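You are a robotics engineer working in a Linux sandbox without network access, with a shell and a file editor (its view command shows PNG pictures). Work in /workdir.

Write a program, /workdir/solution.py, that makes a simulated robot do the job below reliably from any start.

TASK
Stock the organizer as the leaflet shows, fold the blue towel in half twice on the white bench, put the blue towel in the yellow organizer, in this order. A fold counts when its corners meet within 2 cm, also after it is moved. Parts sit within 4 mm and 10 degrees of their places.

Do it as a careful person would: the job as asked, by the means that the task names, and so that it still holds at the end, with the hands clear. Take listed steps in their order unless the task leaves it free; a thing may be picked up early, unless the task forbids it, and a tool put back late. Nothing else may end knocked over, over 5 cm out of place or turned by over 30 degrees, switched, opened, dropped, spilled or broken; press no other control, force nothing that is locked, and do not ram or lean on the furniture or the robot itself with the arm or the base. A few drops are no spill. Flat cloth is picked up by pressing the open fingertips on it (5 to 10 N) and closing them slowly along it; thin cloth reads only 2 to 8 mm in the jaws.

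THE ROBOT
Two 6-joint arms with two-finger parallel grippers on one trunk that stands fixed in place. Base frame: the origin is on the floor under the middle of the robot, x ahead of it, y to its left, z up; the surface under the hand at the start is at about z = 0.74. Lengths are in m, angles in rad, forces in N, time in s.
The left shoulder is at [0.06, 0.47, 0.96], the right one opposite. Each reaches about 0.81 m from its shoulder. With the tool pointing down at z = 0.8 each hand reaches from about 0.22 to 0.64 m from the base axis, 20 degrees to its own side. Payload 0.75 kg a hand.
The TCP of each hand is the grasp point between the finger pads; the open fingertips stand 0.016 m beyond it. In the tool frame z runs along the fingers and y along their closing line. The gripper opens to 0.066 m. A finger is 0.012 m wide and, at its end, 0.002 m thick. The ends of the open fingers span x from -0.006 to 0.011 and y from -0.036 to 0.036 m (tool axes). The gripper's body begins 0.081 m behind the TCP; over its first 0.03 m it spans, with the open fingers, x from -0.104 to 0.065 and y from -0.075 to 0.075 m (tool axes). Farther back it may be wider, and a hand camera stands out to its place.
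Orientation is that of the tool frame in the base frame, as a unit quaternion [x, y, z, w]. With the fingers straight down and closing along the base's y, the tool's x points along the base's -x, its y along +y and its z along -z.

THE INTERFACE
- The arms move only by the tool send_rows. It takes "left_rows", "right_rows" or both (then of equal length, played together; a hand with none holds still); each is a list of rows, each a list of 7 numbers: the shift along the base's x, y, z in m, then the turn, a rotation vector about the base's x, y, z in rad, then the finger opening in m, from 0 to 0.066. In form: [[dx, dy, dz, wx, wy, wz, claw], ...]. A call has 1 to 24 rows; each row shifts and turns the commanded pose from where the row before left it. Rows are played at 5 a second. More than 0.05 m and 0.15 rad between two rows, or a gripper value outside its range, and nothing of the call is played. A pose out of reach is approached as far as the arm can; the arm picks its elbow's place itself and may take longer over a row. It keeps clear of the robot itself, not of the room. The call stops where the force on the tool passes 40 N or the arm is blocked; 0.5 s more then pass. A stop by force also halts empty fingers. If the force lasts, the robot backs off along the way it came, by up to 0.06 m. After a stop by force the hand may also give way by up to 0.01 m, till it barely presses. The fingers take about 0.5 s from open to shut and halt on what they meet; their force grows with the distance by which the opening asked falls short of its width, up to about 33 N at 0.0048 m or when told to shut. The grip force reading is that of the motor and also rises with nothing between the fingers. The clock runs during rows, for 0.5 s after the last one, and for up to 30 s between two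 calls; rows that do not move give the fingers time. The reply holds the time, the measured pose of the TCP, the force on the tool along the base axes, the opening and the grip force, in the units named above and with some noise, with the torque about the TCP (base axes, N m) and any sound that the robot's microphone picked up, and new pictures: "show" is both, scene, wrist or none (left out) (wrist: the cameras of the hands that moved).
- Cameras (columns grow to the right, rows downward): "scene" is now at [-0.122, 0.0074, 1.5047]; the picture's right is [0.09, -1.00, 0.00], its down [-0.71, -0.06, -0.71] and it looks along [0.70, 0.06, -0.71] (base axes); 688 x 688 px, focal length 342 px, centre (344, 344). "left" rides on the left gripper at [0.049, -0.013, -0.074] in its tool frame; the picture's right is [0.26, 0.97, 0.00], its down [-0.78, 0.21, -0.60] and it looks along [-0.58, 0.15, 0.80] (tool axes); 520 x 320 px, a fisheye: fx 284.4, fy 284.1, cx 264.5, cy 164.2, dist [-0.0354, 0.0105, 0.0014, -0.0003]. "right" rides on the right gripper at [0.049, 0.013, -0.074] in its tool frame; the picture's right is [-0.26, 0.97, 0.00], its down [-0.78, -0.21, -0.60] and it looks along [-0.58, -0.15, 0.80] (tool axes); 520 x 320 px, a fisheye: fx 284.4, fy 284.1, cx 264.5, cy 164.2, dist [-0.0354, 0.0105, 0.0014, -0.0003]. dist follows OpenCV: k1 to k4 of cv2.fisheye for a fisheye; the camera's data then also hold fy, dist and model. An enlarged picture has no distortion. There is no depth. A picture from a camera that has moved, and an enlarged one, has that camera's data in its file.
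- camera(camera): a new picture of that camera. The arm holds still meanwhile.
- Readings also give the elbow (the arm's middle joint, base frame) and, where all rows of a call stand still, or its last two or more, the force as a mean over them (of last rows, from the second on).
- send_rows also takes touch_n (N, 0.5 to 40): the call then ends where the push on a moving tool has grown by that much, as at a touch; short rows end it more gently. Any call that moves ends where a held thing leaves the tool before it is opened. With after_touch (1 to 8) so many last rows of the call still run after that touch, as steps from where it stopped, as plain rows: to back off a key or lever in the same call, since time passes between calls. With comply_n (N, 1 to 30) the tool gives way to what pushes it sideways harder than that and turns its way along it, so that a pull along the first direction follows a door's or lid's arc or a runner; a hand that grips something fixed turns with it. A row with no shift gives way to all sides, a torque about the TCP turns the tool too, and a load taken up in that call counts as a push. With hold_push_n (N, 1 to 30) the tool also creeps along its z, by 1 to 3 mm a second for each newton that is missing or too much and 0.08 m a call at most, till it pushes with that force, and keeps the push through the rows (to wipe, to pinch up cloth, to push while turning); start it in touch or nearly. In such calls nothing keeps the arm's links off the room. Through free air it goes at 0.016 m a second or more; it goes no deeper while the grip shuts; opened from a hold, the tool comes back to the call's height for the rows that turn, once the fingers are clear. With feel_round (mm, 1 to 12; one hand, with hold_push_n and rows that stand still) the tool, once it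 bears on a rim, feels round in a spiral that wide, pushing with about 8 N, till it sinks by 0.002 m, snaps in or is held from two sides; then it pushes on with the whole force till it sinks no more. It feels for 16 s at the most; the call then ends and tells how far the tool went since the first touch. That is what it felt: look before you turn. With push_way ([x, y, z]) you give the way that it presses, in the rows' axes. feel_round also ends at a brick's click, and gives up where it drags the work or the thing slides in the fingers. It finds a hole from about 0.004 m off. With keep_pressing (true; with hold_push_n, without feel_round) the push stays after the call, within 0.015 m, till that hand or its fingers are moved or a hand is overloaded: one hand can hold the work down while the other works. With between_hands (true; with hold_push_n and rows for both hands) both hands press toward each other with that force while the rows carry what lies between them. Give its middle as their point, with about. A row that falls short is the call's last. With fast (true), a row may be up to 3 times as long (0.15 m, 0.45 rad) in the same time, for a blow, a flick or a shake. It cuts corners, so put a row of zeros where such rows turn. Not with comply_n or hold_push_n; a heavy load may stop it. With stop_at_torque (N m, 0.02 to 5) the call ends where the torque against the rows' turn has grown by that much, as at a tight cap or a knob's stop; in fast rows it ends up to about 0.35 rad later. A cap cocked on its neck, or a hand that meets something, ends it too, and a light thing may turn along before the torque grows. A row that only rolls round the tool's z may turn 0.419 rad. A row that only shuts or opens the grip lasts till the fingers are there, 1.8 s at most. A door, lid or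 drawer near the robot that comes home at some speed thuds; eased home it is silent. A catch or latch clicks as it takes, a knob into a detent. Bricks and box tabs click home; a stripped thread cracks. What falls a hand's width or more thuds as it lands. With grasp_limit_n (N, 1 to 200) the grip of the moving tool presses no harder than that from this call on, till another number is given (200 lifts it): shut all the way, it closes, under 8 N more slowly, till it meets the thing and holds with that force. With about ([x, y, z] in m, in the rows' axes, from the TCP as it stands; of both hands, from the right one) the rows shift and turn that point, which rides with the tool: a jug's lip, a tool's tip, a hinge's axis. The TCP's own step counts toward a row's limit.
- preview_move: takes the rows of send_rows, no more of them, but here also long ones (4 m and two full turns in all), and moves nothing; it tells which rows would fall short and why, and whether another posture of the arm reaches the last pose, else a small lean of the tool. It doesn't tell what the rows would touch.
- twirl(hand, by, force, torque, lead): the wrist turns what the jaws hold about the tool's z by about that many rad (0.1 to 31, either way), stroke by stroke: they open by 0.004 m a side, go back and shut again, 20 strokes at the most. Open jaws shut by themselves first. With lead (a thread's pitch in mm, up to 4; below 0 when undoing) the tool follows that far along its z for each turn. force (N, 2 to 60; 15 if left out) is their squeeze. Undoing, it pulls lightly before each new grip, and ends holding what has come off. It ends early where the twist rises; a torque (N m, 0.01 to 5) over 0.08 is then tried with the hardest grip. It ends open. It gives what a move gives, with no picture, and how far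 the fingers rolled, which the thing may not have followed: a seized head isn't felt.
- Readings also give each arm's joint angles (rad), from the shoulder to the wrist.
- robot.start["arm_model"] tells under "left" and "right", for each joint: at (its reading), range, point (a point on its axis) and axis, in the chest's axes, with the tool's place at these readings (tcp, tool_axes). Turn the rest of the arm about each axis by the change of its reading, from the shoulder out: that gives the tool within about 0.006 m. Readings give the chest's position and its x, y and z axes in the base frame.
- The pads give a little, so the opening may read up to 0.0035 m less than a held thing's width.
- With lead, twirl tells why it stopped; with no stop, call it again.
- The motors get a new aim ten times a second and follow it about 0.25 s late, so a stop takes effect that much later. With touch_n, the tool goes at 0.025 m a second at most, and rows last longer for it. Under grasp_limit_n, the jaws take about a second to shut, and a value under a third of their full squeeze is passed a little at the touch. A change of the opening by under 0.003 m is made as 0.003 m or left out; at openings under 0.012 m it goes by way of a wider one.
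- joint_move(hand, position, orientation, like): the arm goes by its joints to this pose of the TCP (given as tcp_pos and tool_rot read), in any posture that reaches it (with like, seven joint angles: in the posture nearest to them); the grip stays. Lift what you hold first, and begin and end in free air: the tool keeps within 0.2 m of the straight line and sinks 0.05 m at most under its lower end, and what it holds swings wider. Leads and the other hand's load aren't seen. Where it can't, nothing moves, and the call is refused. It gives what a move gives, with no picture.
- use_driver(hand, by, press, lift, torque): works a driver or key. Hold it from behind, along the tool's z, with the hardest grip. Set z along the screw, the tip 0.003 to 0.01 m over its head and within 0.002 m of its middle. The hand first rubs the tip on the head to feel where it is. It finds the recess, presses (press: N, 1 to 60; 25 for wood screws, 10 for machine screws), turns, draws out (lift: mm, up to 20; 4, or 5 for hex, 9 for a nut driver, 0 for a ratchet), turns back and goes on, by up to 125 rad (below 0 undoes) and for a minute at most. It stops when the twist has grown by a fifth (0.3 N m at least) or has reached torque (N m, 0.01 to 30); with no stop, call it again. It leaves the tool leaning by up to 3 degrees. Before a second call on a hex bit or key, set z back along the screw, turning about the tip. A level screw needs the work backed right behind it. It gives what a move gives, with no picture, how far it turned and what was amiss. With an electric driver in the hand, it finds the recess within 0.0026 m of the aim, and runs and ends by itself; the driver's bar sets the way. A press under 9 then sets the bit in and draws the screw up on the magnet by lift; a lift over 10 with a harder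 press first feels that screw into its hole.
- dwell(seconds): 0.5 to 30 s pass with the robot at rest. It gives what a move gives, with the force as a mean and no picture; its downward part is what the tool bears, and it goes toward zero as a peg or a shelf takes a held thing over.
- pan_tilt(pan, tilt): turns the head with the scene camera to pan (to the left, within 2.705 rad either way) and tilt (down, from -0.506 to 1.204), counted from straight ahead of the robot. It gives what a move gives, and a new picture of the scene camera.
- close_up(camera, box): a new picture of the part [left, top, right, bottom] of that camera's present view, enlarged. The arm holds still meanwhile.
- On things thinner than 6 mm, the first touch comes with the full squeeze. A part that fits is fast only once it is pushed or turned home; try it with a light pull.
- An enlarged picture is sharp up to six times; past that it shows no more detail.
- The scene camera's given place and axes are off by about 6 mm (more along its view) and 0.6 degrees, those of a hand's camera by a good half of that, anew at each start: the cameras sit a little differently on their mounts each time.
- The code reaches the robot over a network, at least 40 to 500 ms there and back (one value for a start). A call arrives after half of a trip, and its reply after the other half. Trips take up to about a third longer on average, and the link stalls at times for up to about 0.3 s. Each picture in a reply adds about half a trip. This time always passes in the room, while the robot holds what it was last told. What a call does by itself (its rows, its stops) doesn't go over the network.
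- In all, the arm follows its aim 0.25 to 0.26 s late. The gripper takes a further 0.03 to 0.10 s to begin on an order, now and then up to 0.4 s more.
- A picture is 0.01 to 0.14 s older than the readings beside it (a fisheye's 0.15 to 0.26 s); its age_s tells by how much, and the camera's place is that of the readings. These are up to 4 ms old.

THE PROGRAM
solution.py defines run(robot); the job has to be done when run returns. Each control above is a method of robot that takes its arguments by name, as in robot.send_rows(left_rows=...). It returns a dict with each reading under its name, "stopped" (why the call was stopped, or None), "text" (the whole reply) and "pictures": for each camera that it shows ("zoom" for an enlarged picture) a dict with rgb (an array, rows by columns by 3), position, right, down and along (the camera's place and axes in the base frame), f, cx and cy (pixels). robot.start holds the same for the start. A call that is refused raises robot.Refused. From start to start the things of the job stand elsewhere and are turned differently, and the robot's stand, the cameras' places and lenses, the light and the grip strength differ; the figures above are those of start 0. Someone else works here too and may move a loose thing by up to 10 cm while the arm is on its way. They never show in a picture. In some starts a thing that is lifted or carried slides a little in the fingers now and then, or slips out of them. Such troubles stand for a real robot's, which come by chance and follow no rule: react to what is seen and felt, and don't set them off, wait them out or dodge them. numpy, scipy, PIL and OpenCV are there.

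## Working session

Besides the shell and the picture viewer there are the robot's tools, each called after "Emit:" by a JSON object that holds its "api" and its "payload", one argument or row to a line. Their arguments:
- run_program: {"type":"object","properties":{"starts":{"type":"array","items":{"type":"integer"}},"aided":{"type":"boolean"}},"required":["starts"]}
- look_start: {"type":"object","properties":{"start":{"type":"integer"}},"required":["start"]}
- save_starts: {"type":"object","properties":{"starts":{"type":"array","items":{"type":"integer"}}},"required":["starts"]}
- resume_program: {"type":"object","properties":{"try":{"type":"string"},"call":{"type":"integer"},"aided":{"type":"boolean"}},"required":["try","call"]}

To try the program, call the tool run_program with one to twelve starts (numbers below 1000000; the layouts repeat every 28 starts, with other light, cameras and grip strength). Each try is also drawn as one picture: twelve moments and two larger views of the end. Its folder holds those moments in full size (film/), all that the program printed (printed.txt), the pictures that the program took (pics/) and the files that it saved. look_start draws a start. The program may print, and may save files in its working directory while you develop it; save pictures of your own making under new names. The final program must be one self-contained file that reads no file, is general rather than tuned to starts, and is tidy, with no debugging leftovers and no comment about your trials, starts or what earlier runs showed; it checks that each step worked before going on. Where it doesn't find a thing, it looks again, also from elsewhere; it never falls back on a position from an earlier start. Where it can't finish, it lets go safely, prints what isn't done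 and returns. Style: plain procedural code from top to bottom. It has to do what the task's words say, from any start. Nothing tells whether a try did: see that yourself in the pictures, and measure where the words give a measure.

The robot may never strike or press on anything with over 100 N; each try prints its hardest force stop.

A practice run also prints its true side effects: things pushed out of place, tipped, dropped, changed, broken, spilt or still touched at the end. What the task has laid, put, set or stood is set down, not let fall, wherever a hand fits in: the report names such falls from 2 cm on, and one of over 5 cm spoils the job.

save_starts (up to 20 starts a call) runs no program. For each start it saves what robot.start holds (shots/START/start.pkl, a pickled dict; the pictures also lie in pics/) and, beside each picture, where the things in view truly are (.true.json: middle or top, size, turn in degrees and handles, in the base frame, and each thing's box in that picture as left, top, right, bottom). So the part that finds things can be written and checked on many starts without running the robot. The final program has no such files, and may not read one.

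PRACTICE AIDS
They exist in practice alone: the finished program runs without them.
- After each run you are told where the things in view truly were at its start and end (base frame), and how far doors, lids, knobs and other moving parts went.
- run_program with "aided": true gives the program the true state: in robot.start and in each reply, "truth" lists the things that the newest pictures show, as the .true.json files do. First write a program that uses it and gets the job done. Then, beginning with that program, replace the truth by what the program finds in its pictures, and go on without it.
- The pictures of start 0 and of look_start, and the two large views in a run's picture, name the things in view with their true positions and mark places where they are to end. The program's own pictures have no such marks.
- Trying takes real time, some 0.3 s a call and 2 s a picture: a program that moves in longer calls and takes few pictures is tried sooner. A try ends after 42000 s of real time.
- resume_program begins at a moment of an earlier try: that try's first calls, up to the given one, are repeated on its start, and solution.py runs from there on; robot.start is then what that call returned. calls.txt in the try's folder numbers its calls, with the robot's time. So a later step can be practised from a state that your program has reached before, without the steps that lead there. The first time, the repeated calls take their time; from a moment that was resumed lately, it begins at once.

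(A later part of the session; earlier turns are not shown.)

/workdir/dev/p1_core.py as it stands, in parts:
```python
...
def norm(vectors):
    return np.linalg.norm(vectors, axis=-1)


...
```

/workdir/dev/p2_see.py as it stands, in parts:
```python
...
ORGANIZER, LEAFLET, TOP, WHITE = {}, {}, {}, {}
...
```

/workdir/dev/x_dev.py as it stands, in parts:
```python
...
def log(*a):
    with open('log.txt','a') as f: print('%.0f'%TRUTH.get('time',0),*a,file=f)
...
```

View /workdir/view/a.png

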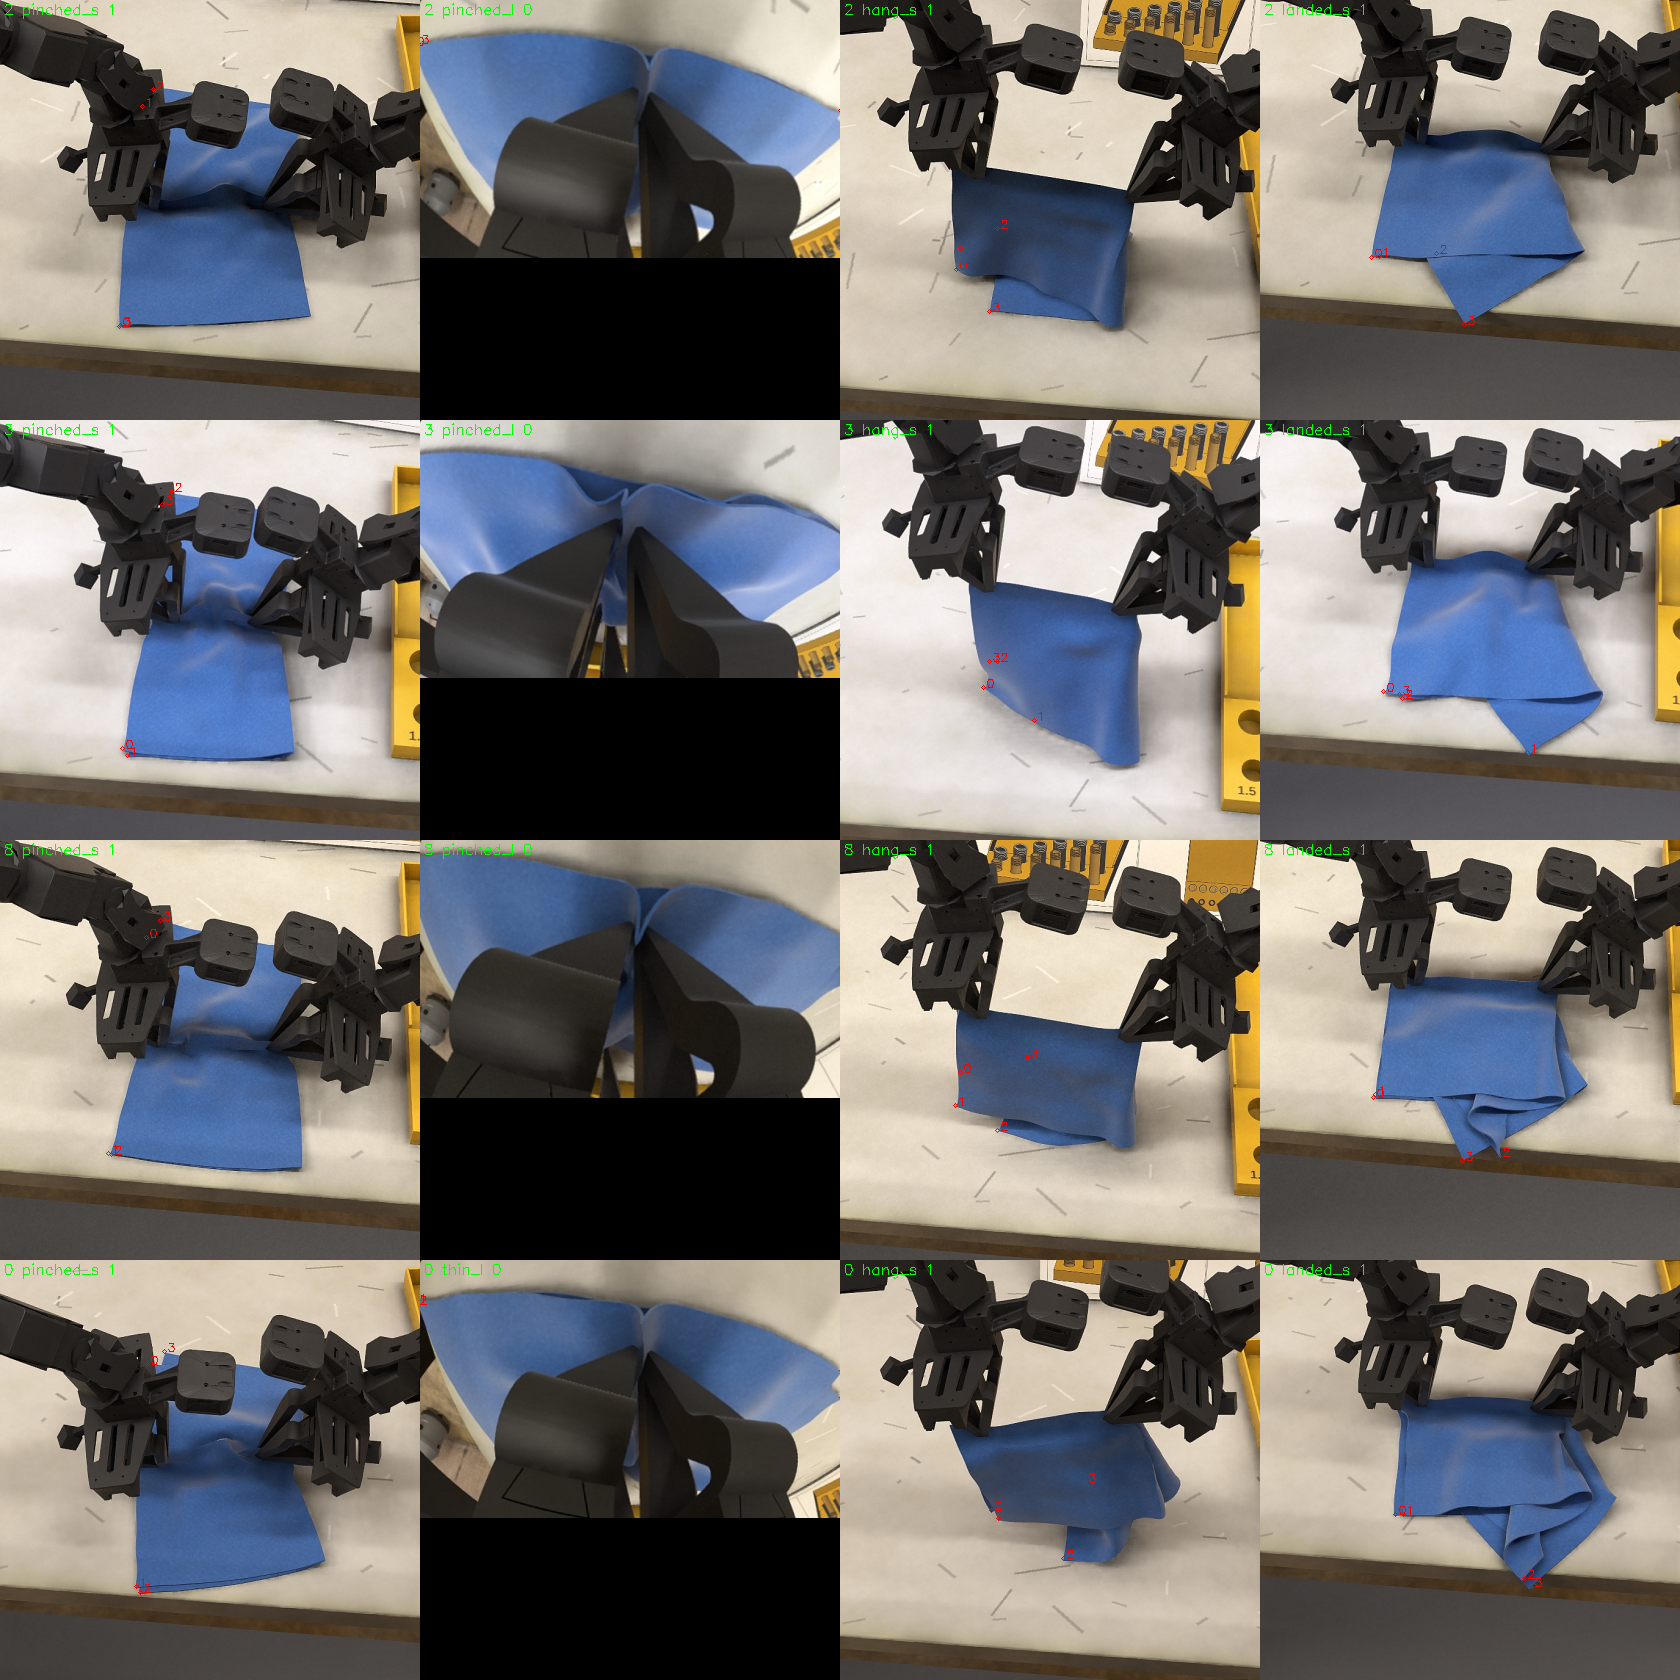

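```bash
cd /workdir; cat > dev/g2.py <<'E'
# g2.py RUN... : per F2 pinch, length of each layer's open edge before/after the pinch
import sys,re,glob,numpy as np
for run in sys.argv[1:]:
  for f in sorted(glob.glob(f'/workdir/runs/{run}_start*/log.txt')):
    L=open(f).read().split('\n'); par=[l for l in L if 'PAR' in l][:1]; before=None
    for i,l in enumerate(L):
        if ' TOP ' in l and 'turned' in l: before=np.array(eval(l[l.index('['):])).reshape(4,3)
        if 'middle 2' in l:
            P=np.array(eval(re.search(r'\[.*?\]',[m for m in L[i:] if 'pinched' in m][0]).group())).reshape(4,3)
            near=sorted(np.argsort(before[:,0])[:2],key=lambda k:before[k,2]); far=[k for k in range(4) if k not in near]
            far=[[k for k in far if (k-n)%2][0] for n in near]
            out=['%s %d>%d'%(nm,np.linalg.norm(before[a]-before[b]),np.linalg.norm(P[a]-P[b])) for nm,a,b in zip(('low','top'),near,far)]
            w=[m for m in L[:i] if 'closed' in m][-1]; F=[m for m in L[i:] if 'FOLD2' in m][:1]
            print(f.split('/')[3],re.findall(r"2': ([\d.]+)",par[0]) if par else '',*out,re.findall(r"', (0\.\d+)",w),F and F[0].split()[3])
E
python3 dev/g2.py 084 085; python3 dev/mm.py 084 3 520 0:pinched_l:0 2:pinched_l:0 7:pinched_l:0 9:pinched_l:0 13:pinched_l:0 4:pinched_l:0 21:pinched_l:0 2:pinched_l:1 2:pinched_r:0
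```

```text
084_start0 ['17'] low 272>234 top 287>221 ['0.005', '0.0035'] 26
084_start13 ['17'] low 296>247 top 291>238 ['0.0126', '0.0043'] 93
084_start2 ['22'] low 293>254 top 293>255 ['0.0071', '0.0034'] 29
084_start2 ['22'] low 331>300 top 332>262 ['0.0028', '0.0029'] 141
084_start21 ['22'] low 331>302 top 327>285 ['0.0021', '0.0045'] 115
084_start4 ['17'] low 324>284 top 324>275 ['0.0033', '0.0046'] 83
084_start7 ['22'] low 290>265 top 289>254 ['0.0057', '0.0037'] 23
084_start9 ['17'] low 334>292 top 330>283 ['0.0086', '0.0038'] 29
085_start0 ['0.05', '17'] low 294>278 top 294>257 ['0.002', '0.0027'] 141
085_start2 ['0.05', '23'] low 294>279 top 293>256 ['0.0021', '0.0057'] 110
085_start2 ['0.05', '23'] low 328>298 top 328>297 ['0.0062', '0.0032'] 21
085_start23 ['0.058', '23'] low 292>265 top 294>240 ['0.0022', '0.0028'] 192
085_start3 ['0.058', '23'] low 335>314 top 327>292 ['0.0054', '0.0028'] 143
085_start4 ['0.05', '17'] low 334>287 top 326>267 ['0.0037', '0.002'] 28
085_start6 ['0.058', '17'] low 290>287 top 291>253 ['0.0027', '0.0021'] 215
085_start8 ['0.058', '23'] low 294>274 top 292>251 ['0.0062', '0.0036'] 134
```

View /workdir/view/a.png

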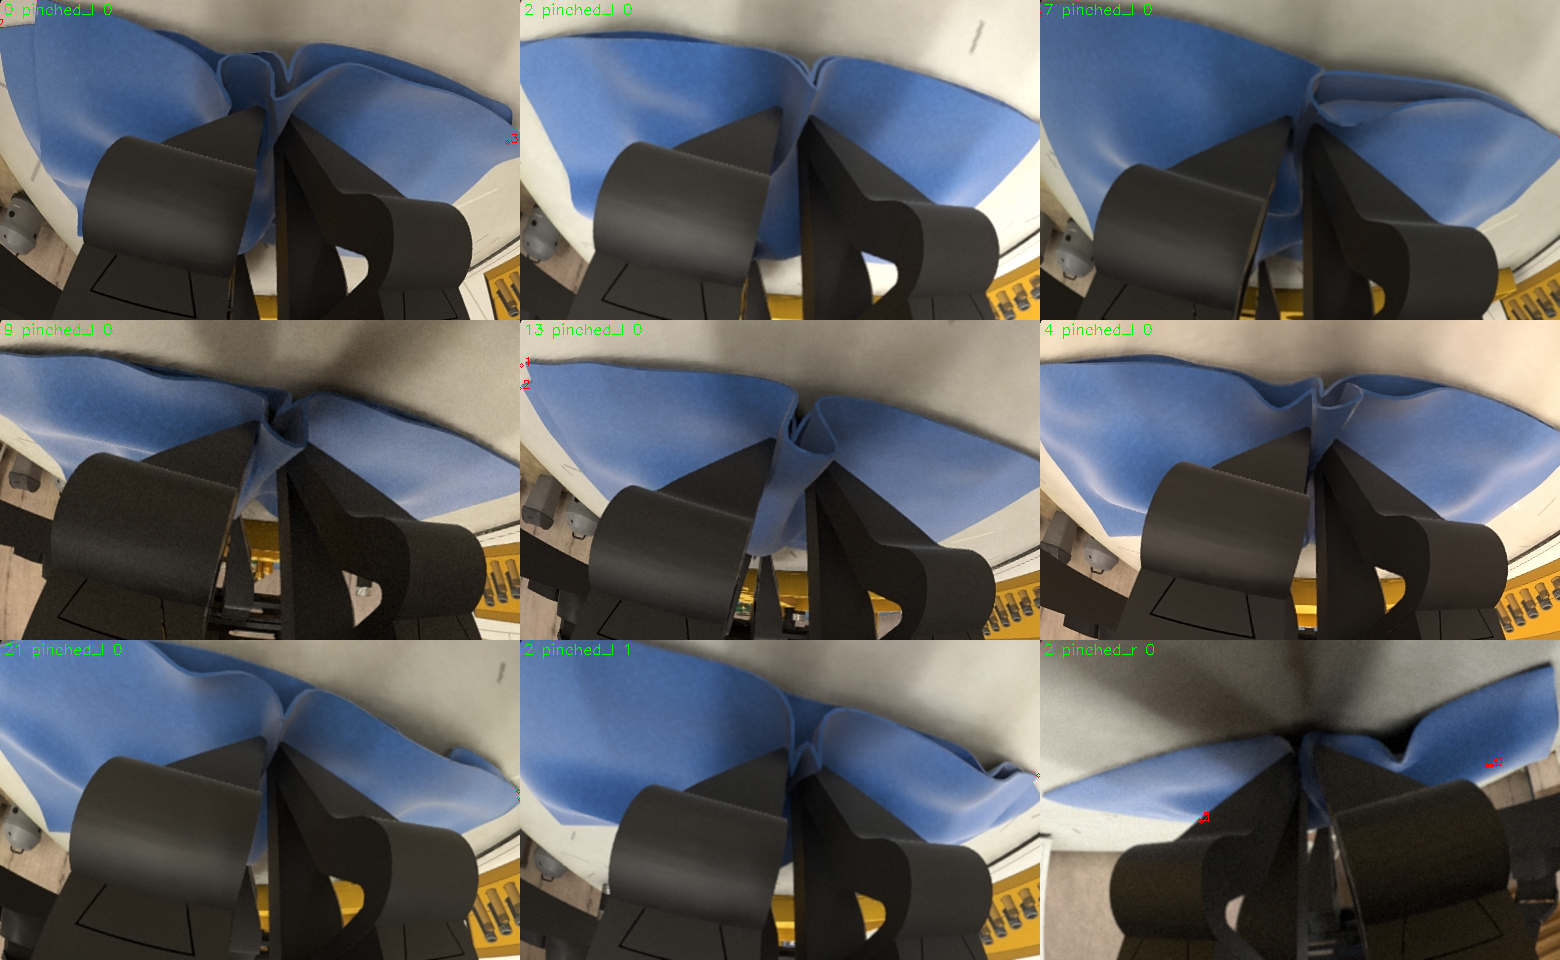

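```bash
cd /workdir; cat dev/p6_fold.py
```

```text
# ---------------------------------------------------------------- folding the towel

def near_pair(corners):
    """The near corners of four."""
    edge = bearing(corners[3] - corners[0])
    return {hand: {'point': corners[k], 'inward': heading(edge - np.pi / 2 - SIDE[hand] * np.pi / 4)} for hand, k in (('left', 3), ('right', 0))}


def lies_as(outline, shares, leeway=1):
    """The corners of the towel and its sides' full lengths, if it lies flat with these shares of them ahead and across. Else None."""
    corners, missing, crooked = fit_sides(outline)
    log('   fit', shares, corners is not None and (mm(side_lengths(corners)), mm(missing), mm(crooked), mm(corners[0])))
    if crooked < 0.008 * leeway and missing.max() < 0.016 * leeway:
        for sides in (SIDES[::-1], SIDES):
            if np.abs(side_lengths(corners) - np.tile((sides * shares)[::-1], 2) - 0.002).max() < 0.013 * leeway:
                return corners, sides
    return None


def side_grip(hand, point, along, opening, lean=0):
    """A hand's pinch on this point near the towel's side. Or None."""
    for yaw in bearing(-SIDE[hand] * along) + SIDE[hand] * np.array([0, 0.15, 0.3]):
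        pose = level_tips(hand, at(point, CLOTH + 0.001), yaw, lean, 0.95)
        if pose is not None:
            return {'pose': pose, 'yaw': yaw, 'lean': np.arcsin(pose[1][:2, 2] @ heading(yaw)), 'opening': opening, 'drift': (0, 0)}
    return None


def flat_half(outline):
    """If the towel is spread and its near or far half lies flat: the middles of its sides, its length and its breadth. Else None."""
    corners = sorted(outline_corners(outline), key=lambda corner: corner['point'][0])
    for pair in ({'right': right, 'left': left} for right in corners for left in corners if left is not right):
        length, breadth = SIDES[::-1] if edge_length(pair) < 0.309 else SIDES
        inward = frame_of(pair)[1] * np.sign(frame_of(pair)[1] @ (centre_of(outline) - pair['right']['point']))
        within = length / 2 + 0.02 - (outline - pair['right']['point']) @ inward
        if (abs(turn_for(pair)) > 0.5 or abs(edge_length(pair) - breadth + 0.002) > 0.012 or within.min() > 0.065 - length / 2
                or area_of(outline) < (0.87 if inward[0] > 0 else 0.96) * SIDES.prod()):
            continue
        half = outline[within > 0]
        found, missing, crooked = fit_sides(np.vstack([half, half + 2 * within[within > 0, None] * inward]))
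        ends = [0, 3] if inward[0] > 0 else [1, 2]
        log('   half', ends, mm(edge_length(pair)), crooked < 1 and (mm(missing[ends]), mm(crooked)), mm(np.ptp(within)))
        if crooked < 0.0075 and missing[ends].max() < 0.02:
            for hand, point in zip(('right', 'left'), found[ends]):
                side = outline[np.argmin(norm(outline - point - length / 2 * inward))]
                pair[hand] = {'point': point + (length / 2 + 0.002) * unit(side - point)}
            return pair, length, breadth
    return None


def middle_grips(pair, layers):
    """Both hands' pinches on the line between two points of the towel's sides. Or None."""
    along = frame_of(pair)[0]
    for leans in ([(0, 0)], [(0.15, 0.72), (0.25, 0.72), (0.35, 0.72), (0.5, 0.72), (0.65, 0.72)])[layers - 1]:
        grips = {hand: side_grip(hand, pair[hand]['point'] - SIDE[hand] * inset(hand, layers) * along, along, PAR['open%d' % layers], lean)
                 for hand, lean in zip(('left', 'right'), leans)}
        if all(grips.values()) and hands_gap(grips['left']['pose'], grips['right']['pose']) > 0.02:
            return grips
    return None


def inset(hand, layers):
    """How far from its side the towel is pinched."""
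    return 0.022 if (hand, layers) == ('left', 2) else 0.016


def gather(robot, grips, layers):
    """Pinches up a ridge with both hands. The left one, at the open side, rubs again till it has all layers. Tells whether they hold them."""
    press_down(robot, grips)
    rub(robot, {hand: (0, (0, 0)) for hand in ARM}, PAR['push%d' % layers])
    for push in (24, 28) * (layers - 1):
        if ARM['left']['width'] < 0.0042:
            peek(robot, 'thin', ['left']); log('    thin', ARM['left']['width'])
            rub(robot, {'left': (grips['left']['opening'] + 0.004, (0, 0))}, 14)
            rub(robot, {'left': (0, (0, 0))}, push)
    raise_tips(robot, ARM, 0.014)
    log('    closed', *[(hand, ARM[hand]['width'], nearest_true(tips(hand))) for hand in ARM])
    return all(map(holds_cloth, ARM))


def fold_across(robot, pair, length, layers):
    """Lifts the towel by the line between the middles of its sides and lays both halves down with their ends toward the robot.
    Tells whether it did."""
    along = frame_of(pair)[0]
    for hand, camera in hover(robot, middle_grips(pair, layers)).items():
        beyond = edge_in(camera, pair[hand]['point'], bearing(SIDE[hand] * along), BENCH + 0.002 * layers)
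        pair[hand]['point'] += (beyond or 0) * SIDE[hand] * along
        dump(camera, 'side_' + hand[0]); log('   side edge', hand, beyond and mm(beyond), mm(pair[hand]['point']))
    grips = middle_grips(pair, layers)
    if not grips:
        return False
    if not gather(robot, grips, layers):
        let_go(robot, list(ARM), 0.05)
        return False
    width, hang = edge_length(pair) - sum(inset(hand, layers) for hand in ARM) + 0.01 / layers, length / 2 - 0.005
    log('   middle', layers, *[mm(tips(hand) - at(pair[hand]['point'], BENCH)) for hand in ARM], [round(float(ARM[hand]['lean']), 2) for hand in ARM], mm(span()), mm(edge_length(pair)))
    peek(robot, 'pinched', list(ARM) if layers > 1 else (), at_=at((pair['left']['point'] + pair['right']['point']) / 2, CLOTH), half=0.2)
    ends = {hand: tips(hand)[:2] + SIDE[hand] * along * (width - span()) / 2 for hand in ARM}
    y = fold_corner()[1] + edge_length(pair) / 2
    end = near_edge(y) + 0.03 + hang
    held = lead_cloth(robot, {hand: [[*ends[hand], BENCH + z, bearing(-SIDE[hand] * along)] for z in (0.04, hang + 0.015)] for hand in ARM}, 0.025)
    log('    span', mm(span()), mm(width), ARM['left']['width'])
    peek(robot, 'hang', at_=at((ends['left'] + ends['right']) / 2, 0.83), half=0.2)
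    if not held or not lay_over_edge(robot, hang, width, y, end):
        drop_out(robot)
        return False
    peek(robot, 'landed', at_=np.array([end - 0.08, y, 0.75]), half=0.2)
    open_along(robot, np.array([1, 0]))
    leave_cloth(robot, list(ARM))
    TOWEL.update(middle=np.array([end - length / 4, y]), loose=np.pi)
    return True


def open_along(robot, way):
    """Opens both hands while they go on a little way, which leaves the cloth lying."""
    send(robot, {hand: [(share * at(0.012 * way, 0.004), DOWN) for share in (0, 0.2, 0.6, 1, 1)] for hand in ARM},
         {hand: [0.012, 0.035, 0.05, 0.06] for hand in ARM})


def curling(hand, point, inward, side, bite, roll, lean=0):
    """The grip on an edge: the finger on one side rests on the towel, the other comes up to it along the bench. Or None."""
    yaw, opening = bearing(inward) - side * np.pi / 2, bite + 0.014
    pose = level_tips(hand, at(point + (bite - opening / 2) * inward, CLOTH + 0.001), yaw, lean, 0.95)
    return pose and {'pose': rolled(pose, yaw, side * roll), 'yaw': yaw, 'lean': lean, 'opening': opening, 'drift': opening / 2 * inward}


def side_middles(corners):
    return {'right': {'point': corners[:2].mean(0)}, 'left': {'point': corners[2:].mean(0)}}


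def fold_again(robot, corners, length, breadth):
    """Turns the folded towel so that its open side faces left, and folds it across. Tells whether it did."""
    axis = bearing(corners[3] + corners[2] - corners[0] - corners[1])
    for _ in range(4):
        if abs(axis) > 0.3 or middle_grips(side_middles(corners), 2) is None:
            if not wheel(robot, corners.mean(0), axis, 0.1, fold_corner() + [length / 2 - 0.03, breadth / 2 - 0.005], -axis - 0.03):
                return False
            TOWEL['loose'] = np.pi / 2
        elif fold_across(robot, side_middles(corners), length, 2):
            return True
        found = lies_as(look_at_towel(robot), [1, 0.5], 1.5)
        snap('turned'); log('  TURNED', true_gaps(), found is not None)
        if found is None:
            break
        corners = found[0]
        axis = bearing(corners[1] + corners[2] - corners[0] - corners[3])
    return False


def open_towel(robot, outline, state):
    """Does one thing toward laying the towel flat: spreads it from two corners, pulls it in, drags it by a corner or shakes it out."""
    (score, pair), folded = best_pair(outline), TOWEL['loose'] is not None
    enough = 0.28 * 0.7 ** len(state['drags']) * np.interp(area_of(outline) / SIDES.prod(), [0.55, 0.8], [1, 0.3])
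    state['tries'] += 1
    if score < 0.28 and np.sum(outline[:, 0] < TOP['edges'][0] + 0.012) > 12 and state['pulls'] < 2:
        snap('pull %.2f' % score)
        state['pulls'] += 1
        if pull_in(robot, outline):
            return
    drag = plan_drag(outline, state['drags']) if score < enough and not folded else None
    if state['tries'] > 7 + 3 * (score > 0.4) or (drag is None and score < 0.06):
        snap('shake %.2f' % score)
        shake_out(robot, outline)
        state.update(drags=[], tries=0, pulls=0)
    elif drag is not None:
        snap('drag %.2f' % score, [(drag['corner']['point'], drag['end'])])
        if not drag_towel(robot, drag):
            return
        state['drags'] = [(rot_z(drag['turn'])[:2, :2] @ way, 0.6 * weight) for way, weight in state['drags'] + [(-unit(drag['body']), 1.6)]]
    else:
        snap('pair %.2f' % score, [(pair['right']['point'], pair['left']['point'])])
        if not spread_towel(robot, pair, take_top_corner if folded else take_corner):
            return
        state.update(drags=[], pulls=0)
    TOWEL['missed'].clear()


def fold_towel(robot):
    """Opens the heap and folds the towel twice. Tells whether the folds came out right."""
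    state, failed = {'drags': [], 'tries': 0, 'pulls': 0}, 0
    for _ in range(60):
        outline = look_at_towel(robot)
        log('LOOK', 'area %.2f' % (area_of(outline) / SIDES.prod()))
        flat = flat_half(outline)
        if flat is None or middle_grips(flat[0], 1) is None or failed > 1:
            failed = 0
            open_towel(robot, outline, state)
            continue
        snap('fold')
        if not fold_across(robot, *flat[:2], 1):
            failed += 1
            continue
        state.update(tries=0)
        half = lies_as(look_at_towel(robot), [0.5, 1], 1.5)
        snap('F1'); log('FOLD1', true_gaps(), half is not None); corner_dumps(robot, 'F1c')
        if half is not None and pair_gap() > 0.028: continue  #dev
        if half is not None and fold_again(robot, half[0], flat[2], flat[1] / 2):
            quarter = lies_as(look_at_towel(robot), [0.5, 0.5], 1.3)
            snap('F2'); log('FOLD2', spread4(), true_gaps(), quarter is not None); corner_dumps(robot, 'F2c')
            if np.ptp(tc(), axis=0).max() < 0.06: inspect(robot, tc().mean(0)[:2], -np.pi / 4, 'F2', ['left'], True)  #dev
            if quarter is not None:
                return True
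    return False


# ---------------------------------------------------------------- putting the towel away

TRAY, HALF_TRAY = np.array([0.055, 0]), np.array([0.106, 0.123])


def tray_entry():
    """The heading over the tray's nearest free wall, and how far that wall is from the tray's middle."""
    walls = ((-np.pi / 2, HALF_TRAY[1]), (np.pi, HALF_TRAY[0]), (np.pi / 2, HALF_TRAY[1]))
    return min(((wrap(ORGANIZER['pose'][2] + way), half) for way, half in walls), key=lambda wall: abs(wall[0] + np.pi / 2))


def turn_to(robot, outline, front, goal, place):
    """Shoves the folded towel to a place, with the side that faces the heading front toward the heading goal.
    Returns its outline and that side's heading."""
    for _ in range(3):
        middle, _, _, angle = box_of(outline)
        front += wrap(4 * (angle - front)) / 4
        turn = wrap(goal - front)
        if abs(turn) < 0.22 and norm(place - middle) < 0.035:
            break
        if not any(shove(robot, middle, middle + share * (place - middle), turn) for share in (1, 0.7, 0.4, 0)):
            shove(robot, middle, place, 0)
            turn = 0
        outline, front = look_at_towel(robot), front + turn
        log('  TURNED', true_gaps(), box_of(outline))
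    return outline, front + wrap(4 * (box_of(outline)[3] - front)) / 4


def crease_grip(point, front, bite=0.02):
    return curling('right', point, -heading(front), 1, bite, 0.2)


def take_crease(robot, outline, front):
    """Takes the folded towel by the very edge of the crease that faces this heading. Tells whether it holds it."""
    middle, way = box_of(outline)[0], heading(front)
    point = middle + ((outline - middle) @ way)[np.abs(cross(way, outline - middle)) < 0.01].max() * way
    for bite in (0.02, 0.027):
        grip = crease_grip(point, front, bite)
        beyond = grip and edge_in(hover(robot, {'right': grip})['right'], point, front, CLOTH + 0.005)
        log('   crease', beyond)
        point = point + (beyond or 0) * way
        grip = crease_grip(point, front, bite)
        if beyond is not None and grip and close_on_cloth(robot, {'right': grip}, 8, 0.006):
            return True
    return False


def draw_into_tray(robot, depth):
    """Draws the held towel, which is so deep, over the wall into the tray and lets go."""
    (entry, half), tray = tray_entry(), on_organizer(TRAY + [0.012, 0], 0)[:2]
    peek(robot, 'T1', ['right'])
    end = min(depth / 2 - 0.01, half - 0.045)
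    stations = ((-half - 0.027, 0.8), (-0.05, 0.8), (end, 0.78), (end, FLOOR + 0.014))
    lead_cloth(robot, {'right': [[*tips('right')[:2], 0.785, ARM['right']['yaw']]]
                       + [[*(tray + along * heading(entry)), z, entry + np.pi / 2] for along, z in stations]}, 0.02)
    peek(robot, 'T3', ['right'])
    let_go(robot, ['right'], 0.036)
    TOWEL.update(middle=tray, loose=entry + 3 * np.pi / 4)


def beyond_tray(outline):
    """How far the outline reaches over the tray's walls."""
    return (np.abs(in_organizer(outline) - TRAY) - HALF_TRAY).max()


def put_towel_in(robot):
    """Puts the folded towel, whose last crease faces ahead, in the tray. Tells whether it lies within the walls."""
    front, outline = 0, look_at_towel(robot)
    for _ in range(6):
        (entry, half), tray, middle = tray_entry(), on_organizer(TRAY, 0)[:2], box_of(outline)[0]
        if beyond_tray(outline) < 0.006:
            return True
        if beyond_tray(middle[None]) < -0.03:
            shove(robot, middle, tray, 0, FLOOR + 0.002)
        else:
            if organizer_gap(outline).min() > -0.02:
                place = tray - (half + 0.125) * heading(entry)
                while crease_grip(place + 0.11 * heading(entry) + [0.02, 0.02], entry) is None and place[0] > 0.4:
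                    place = place - [0.01, 0]
                outline, front = turn_to(robot, outline, front, entry, place)
                snap('staged')
                TOWEL['loose'] = front + 3 * np.pi / 4
            front += wrap(4 * (box_of(outline)[3] - front)) / 4
            if take_crease(robot, outline, front):
                draw_into_tray(robot, np.ptp(outline @ heading(front)))
        outline = look_at_towel(robot)
        snap('T', mid=(0.52, -0.15)); log('PUT', true_gaps(), box_of(outline), mm(beyond_tray(outline)))
    return beyond_tray(outline) < 0.006
```

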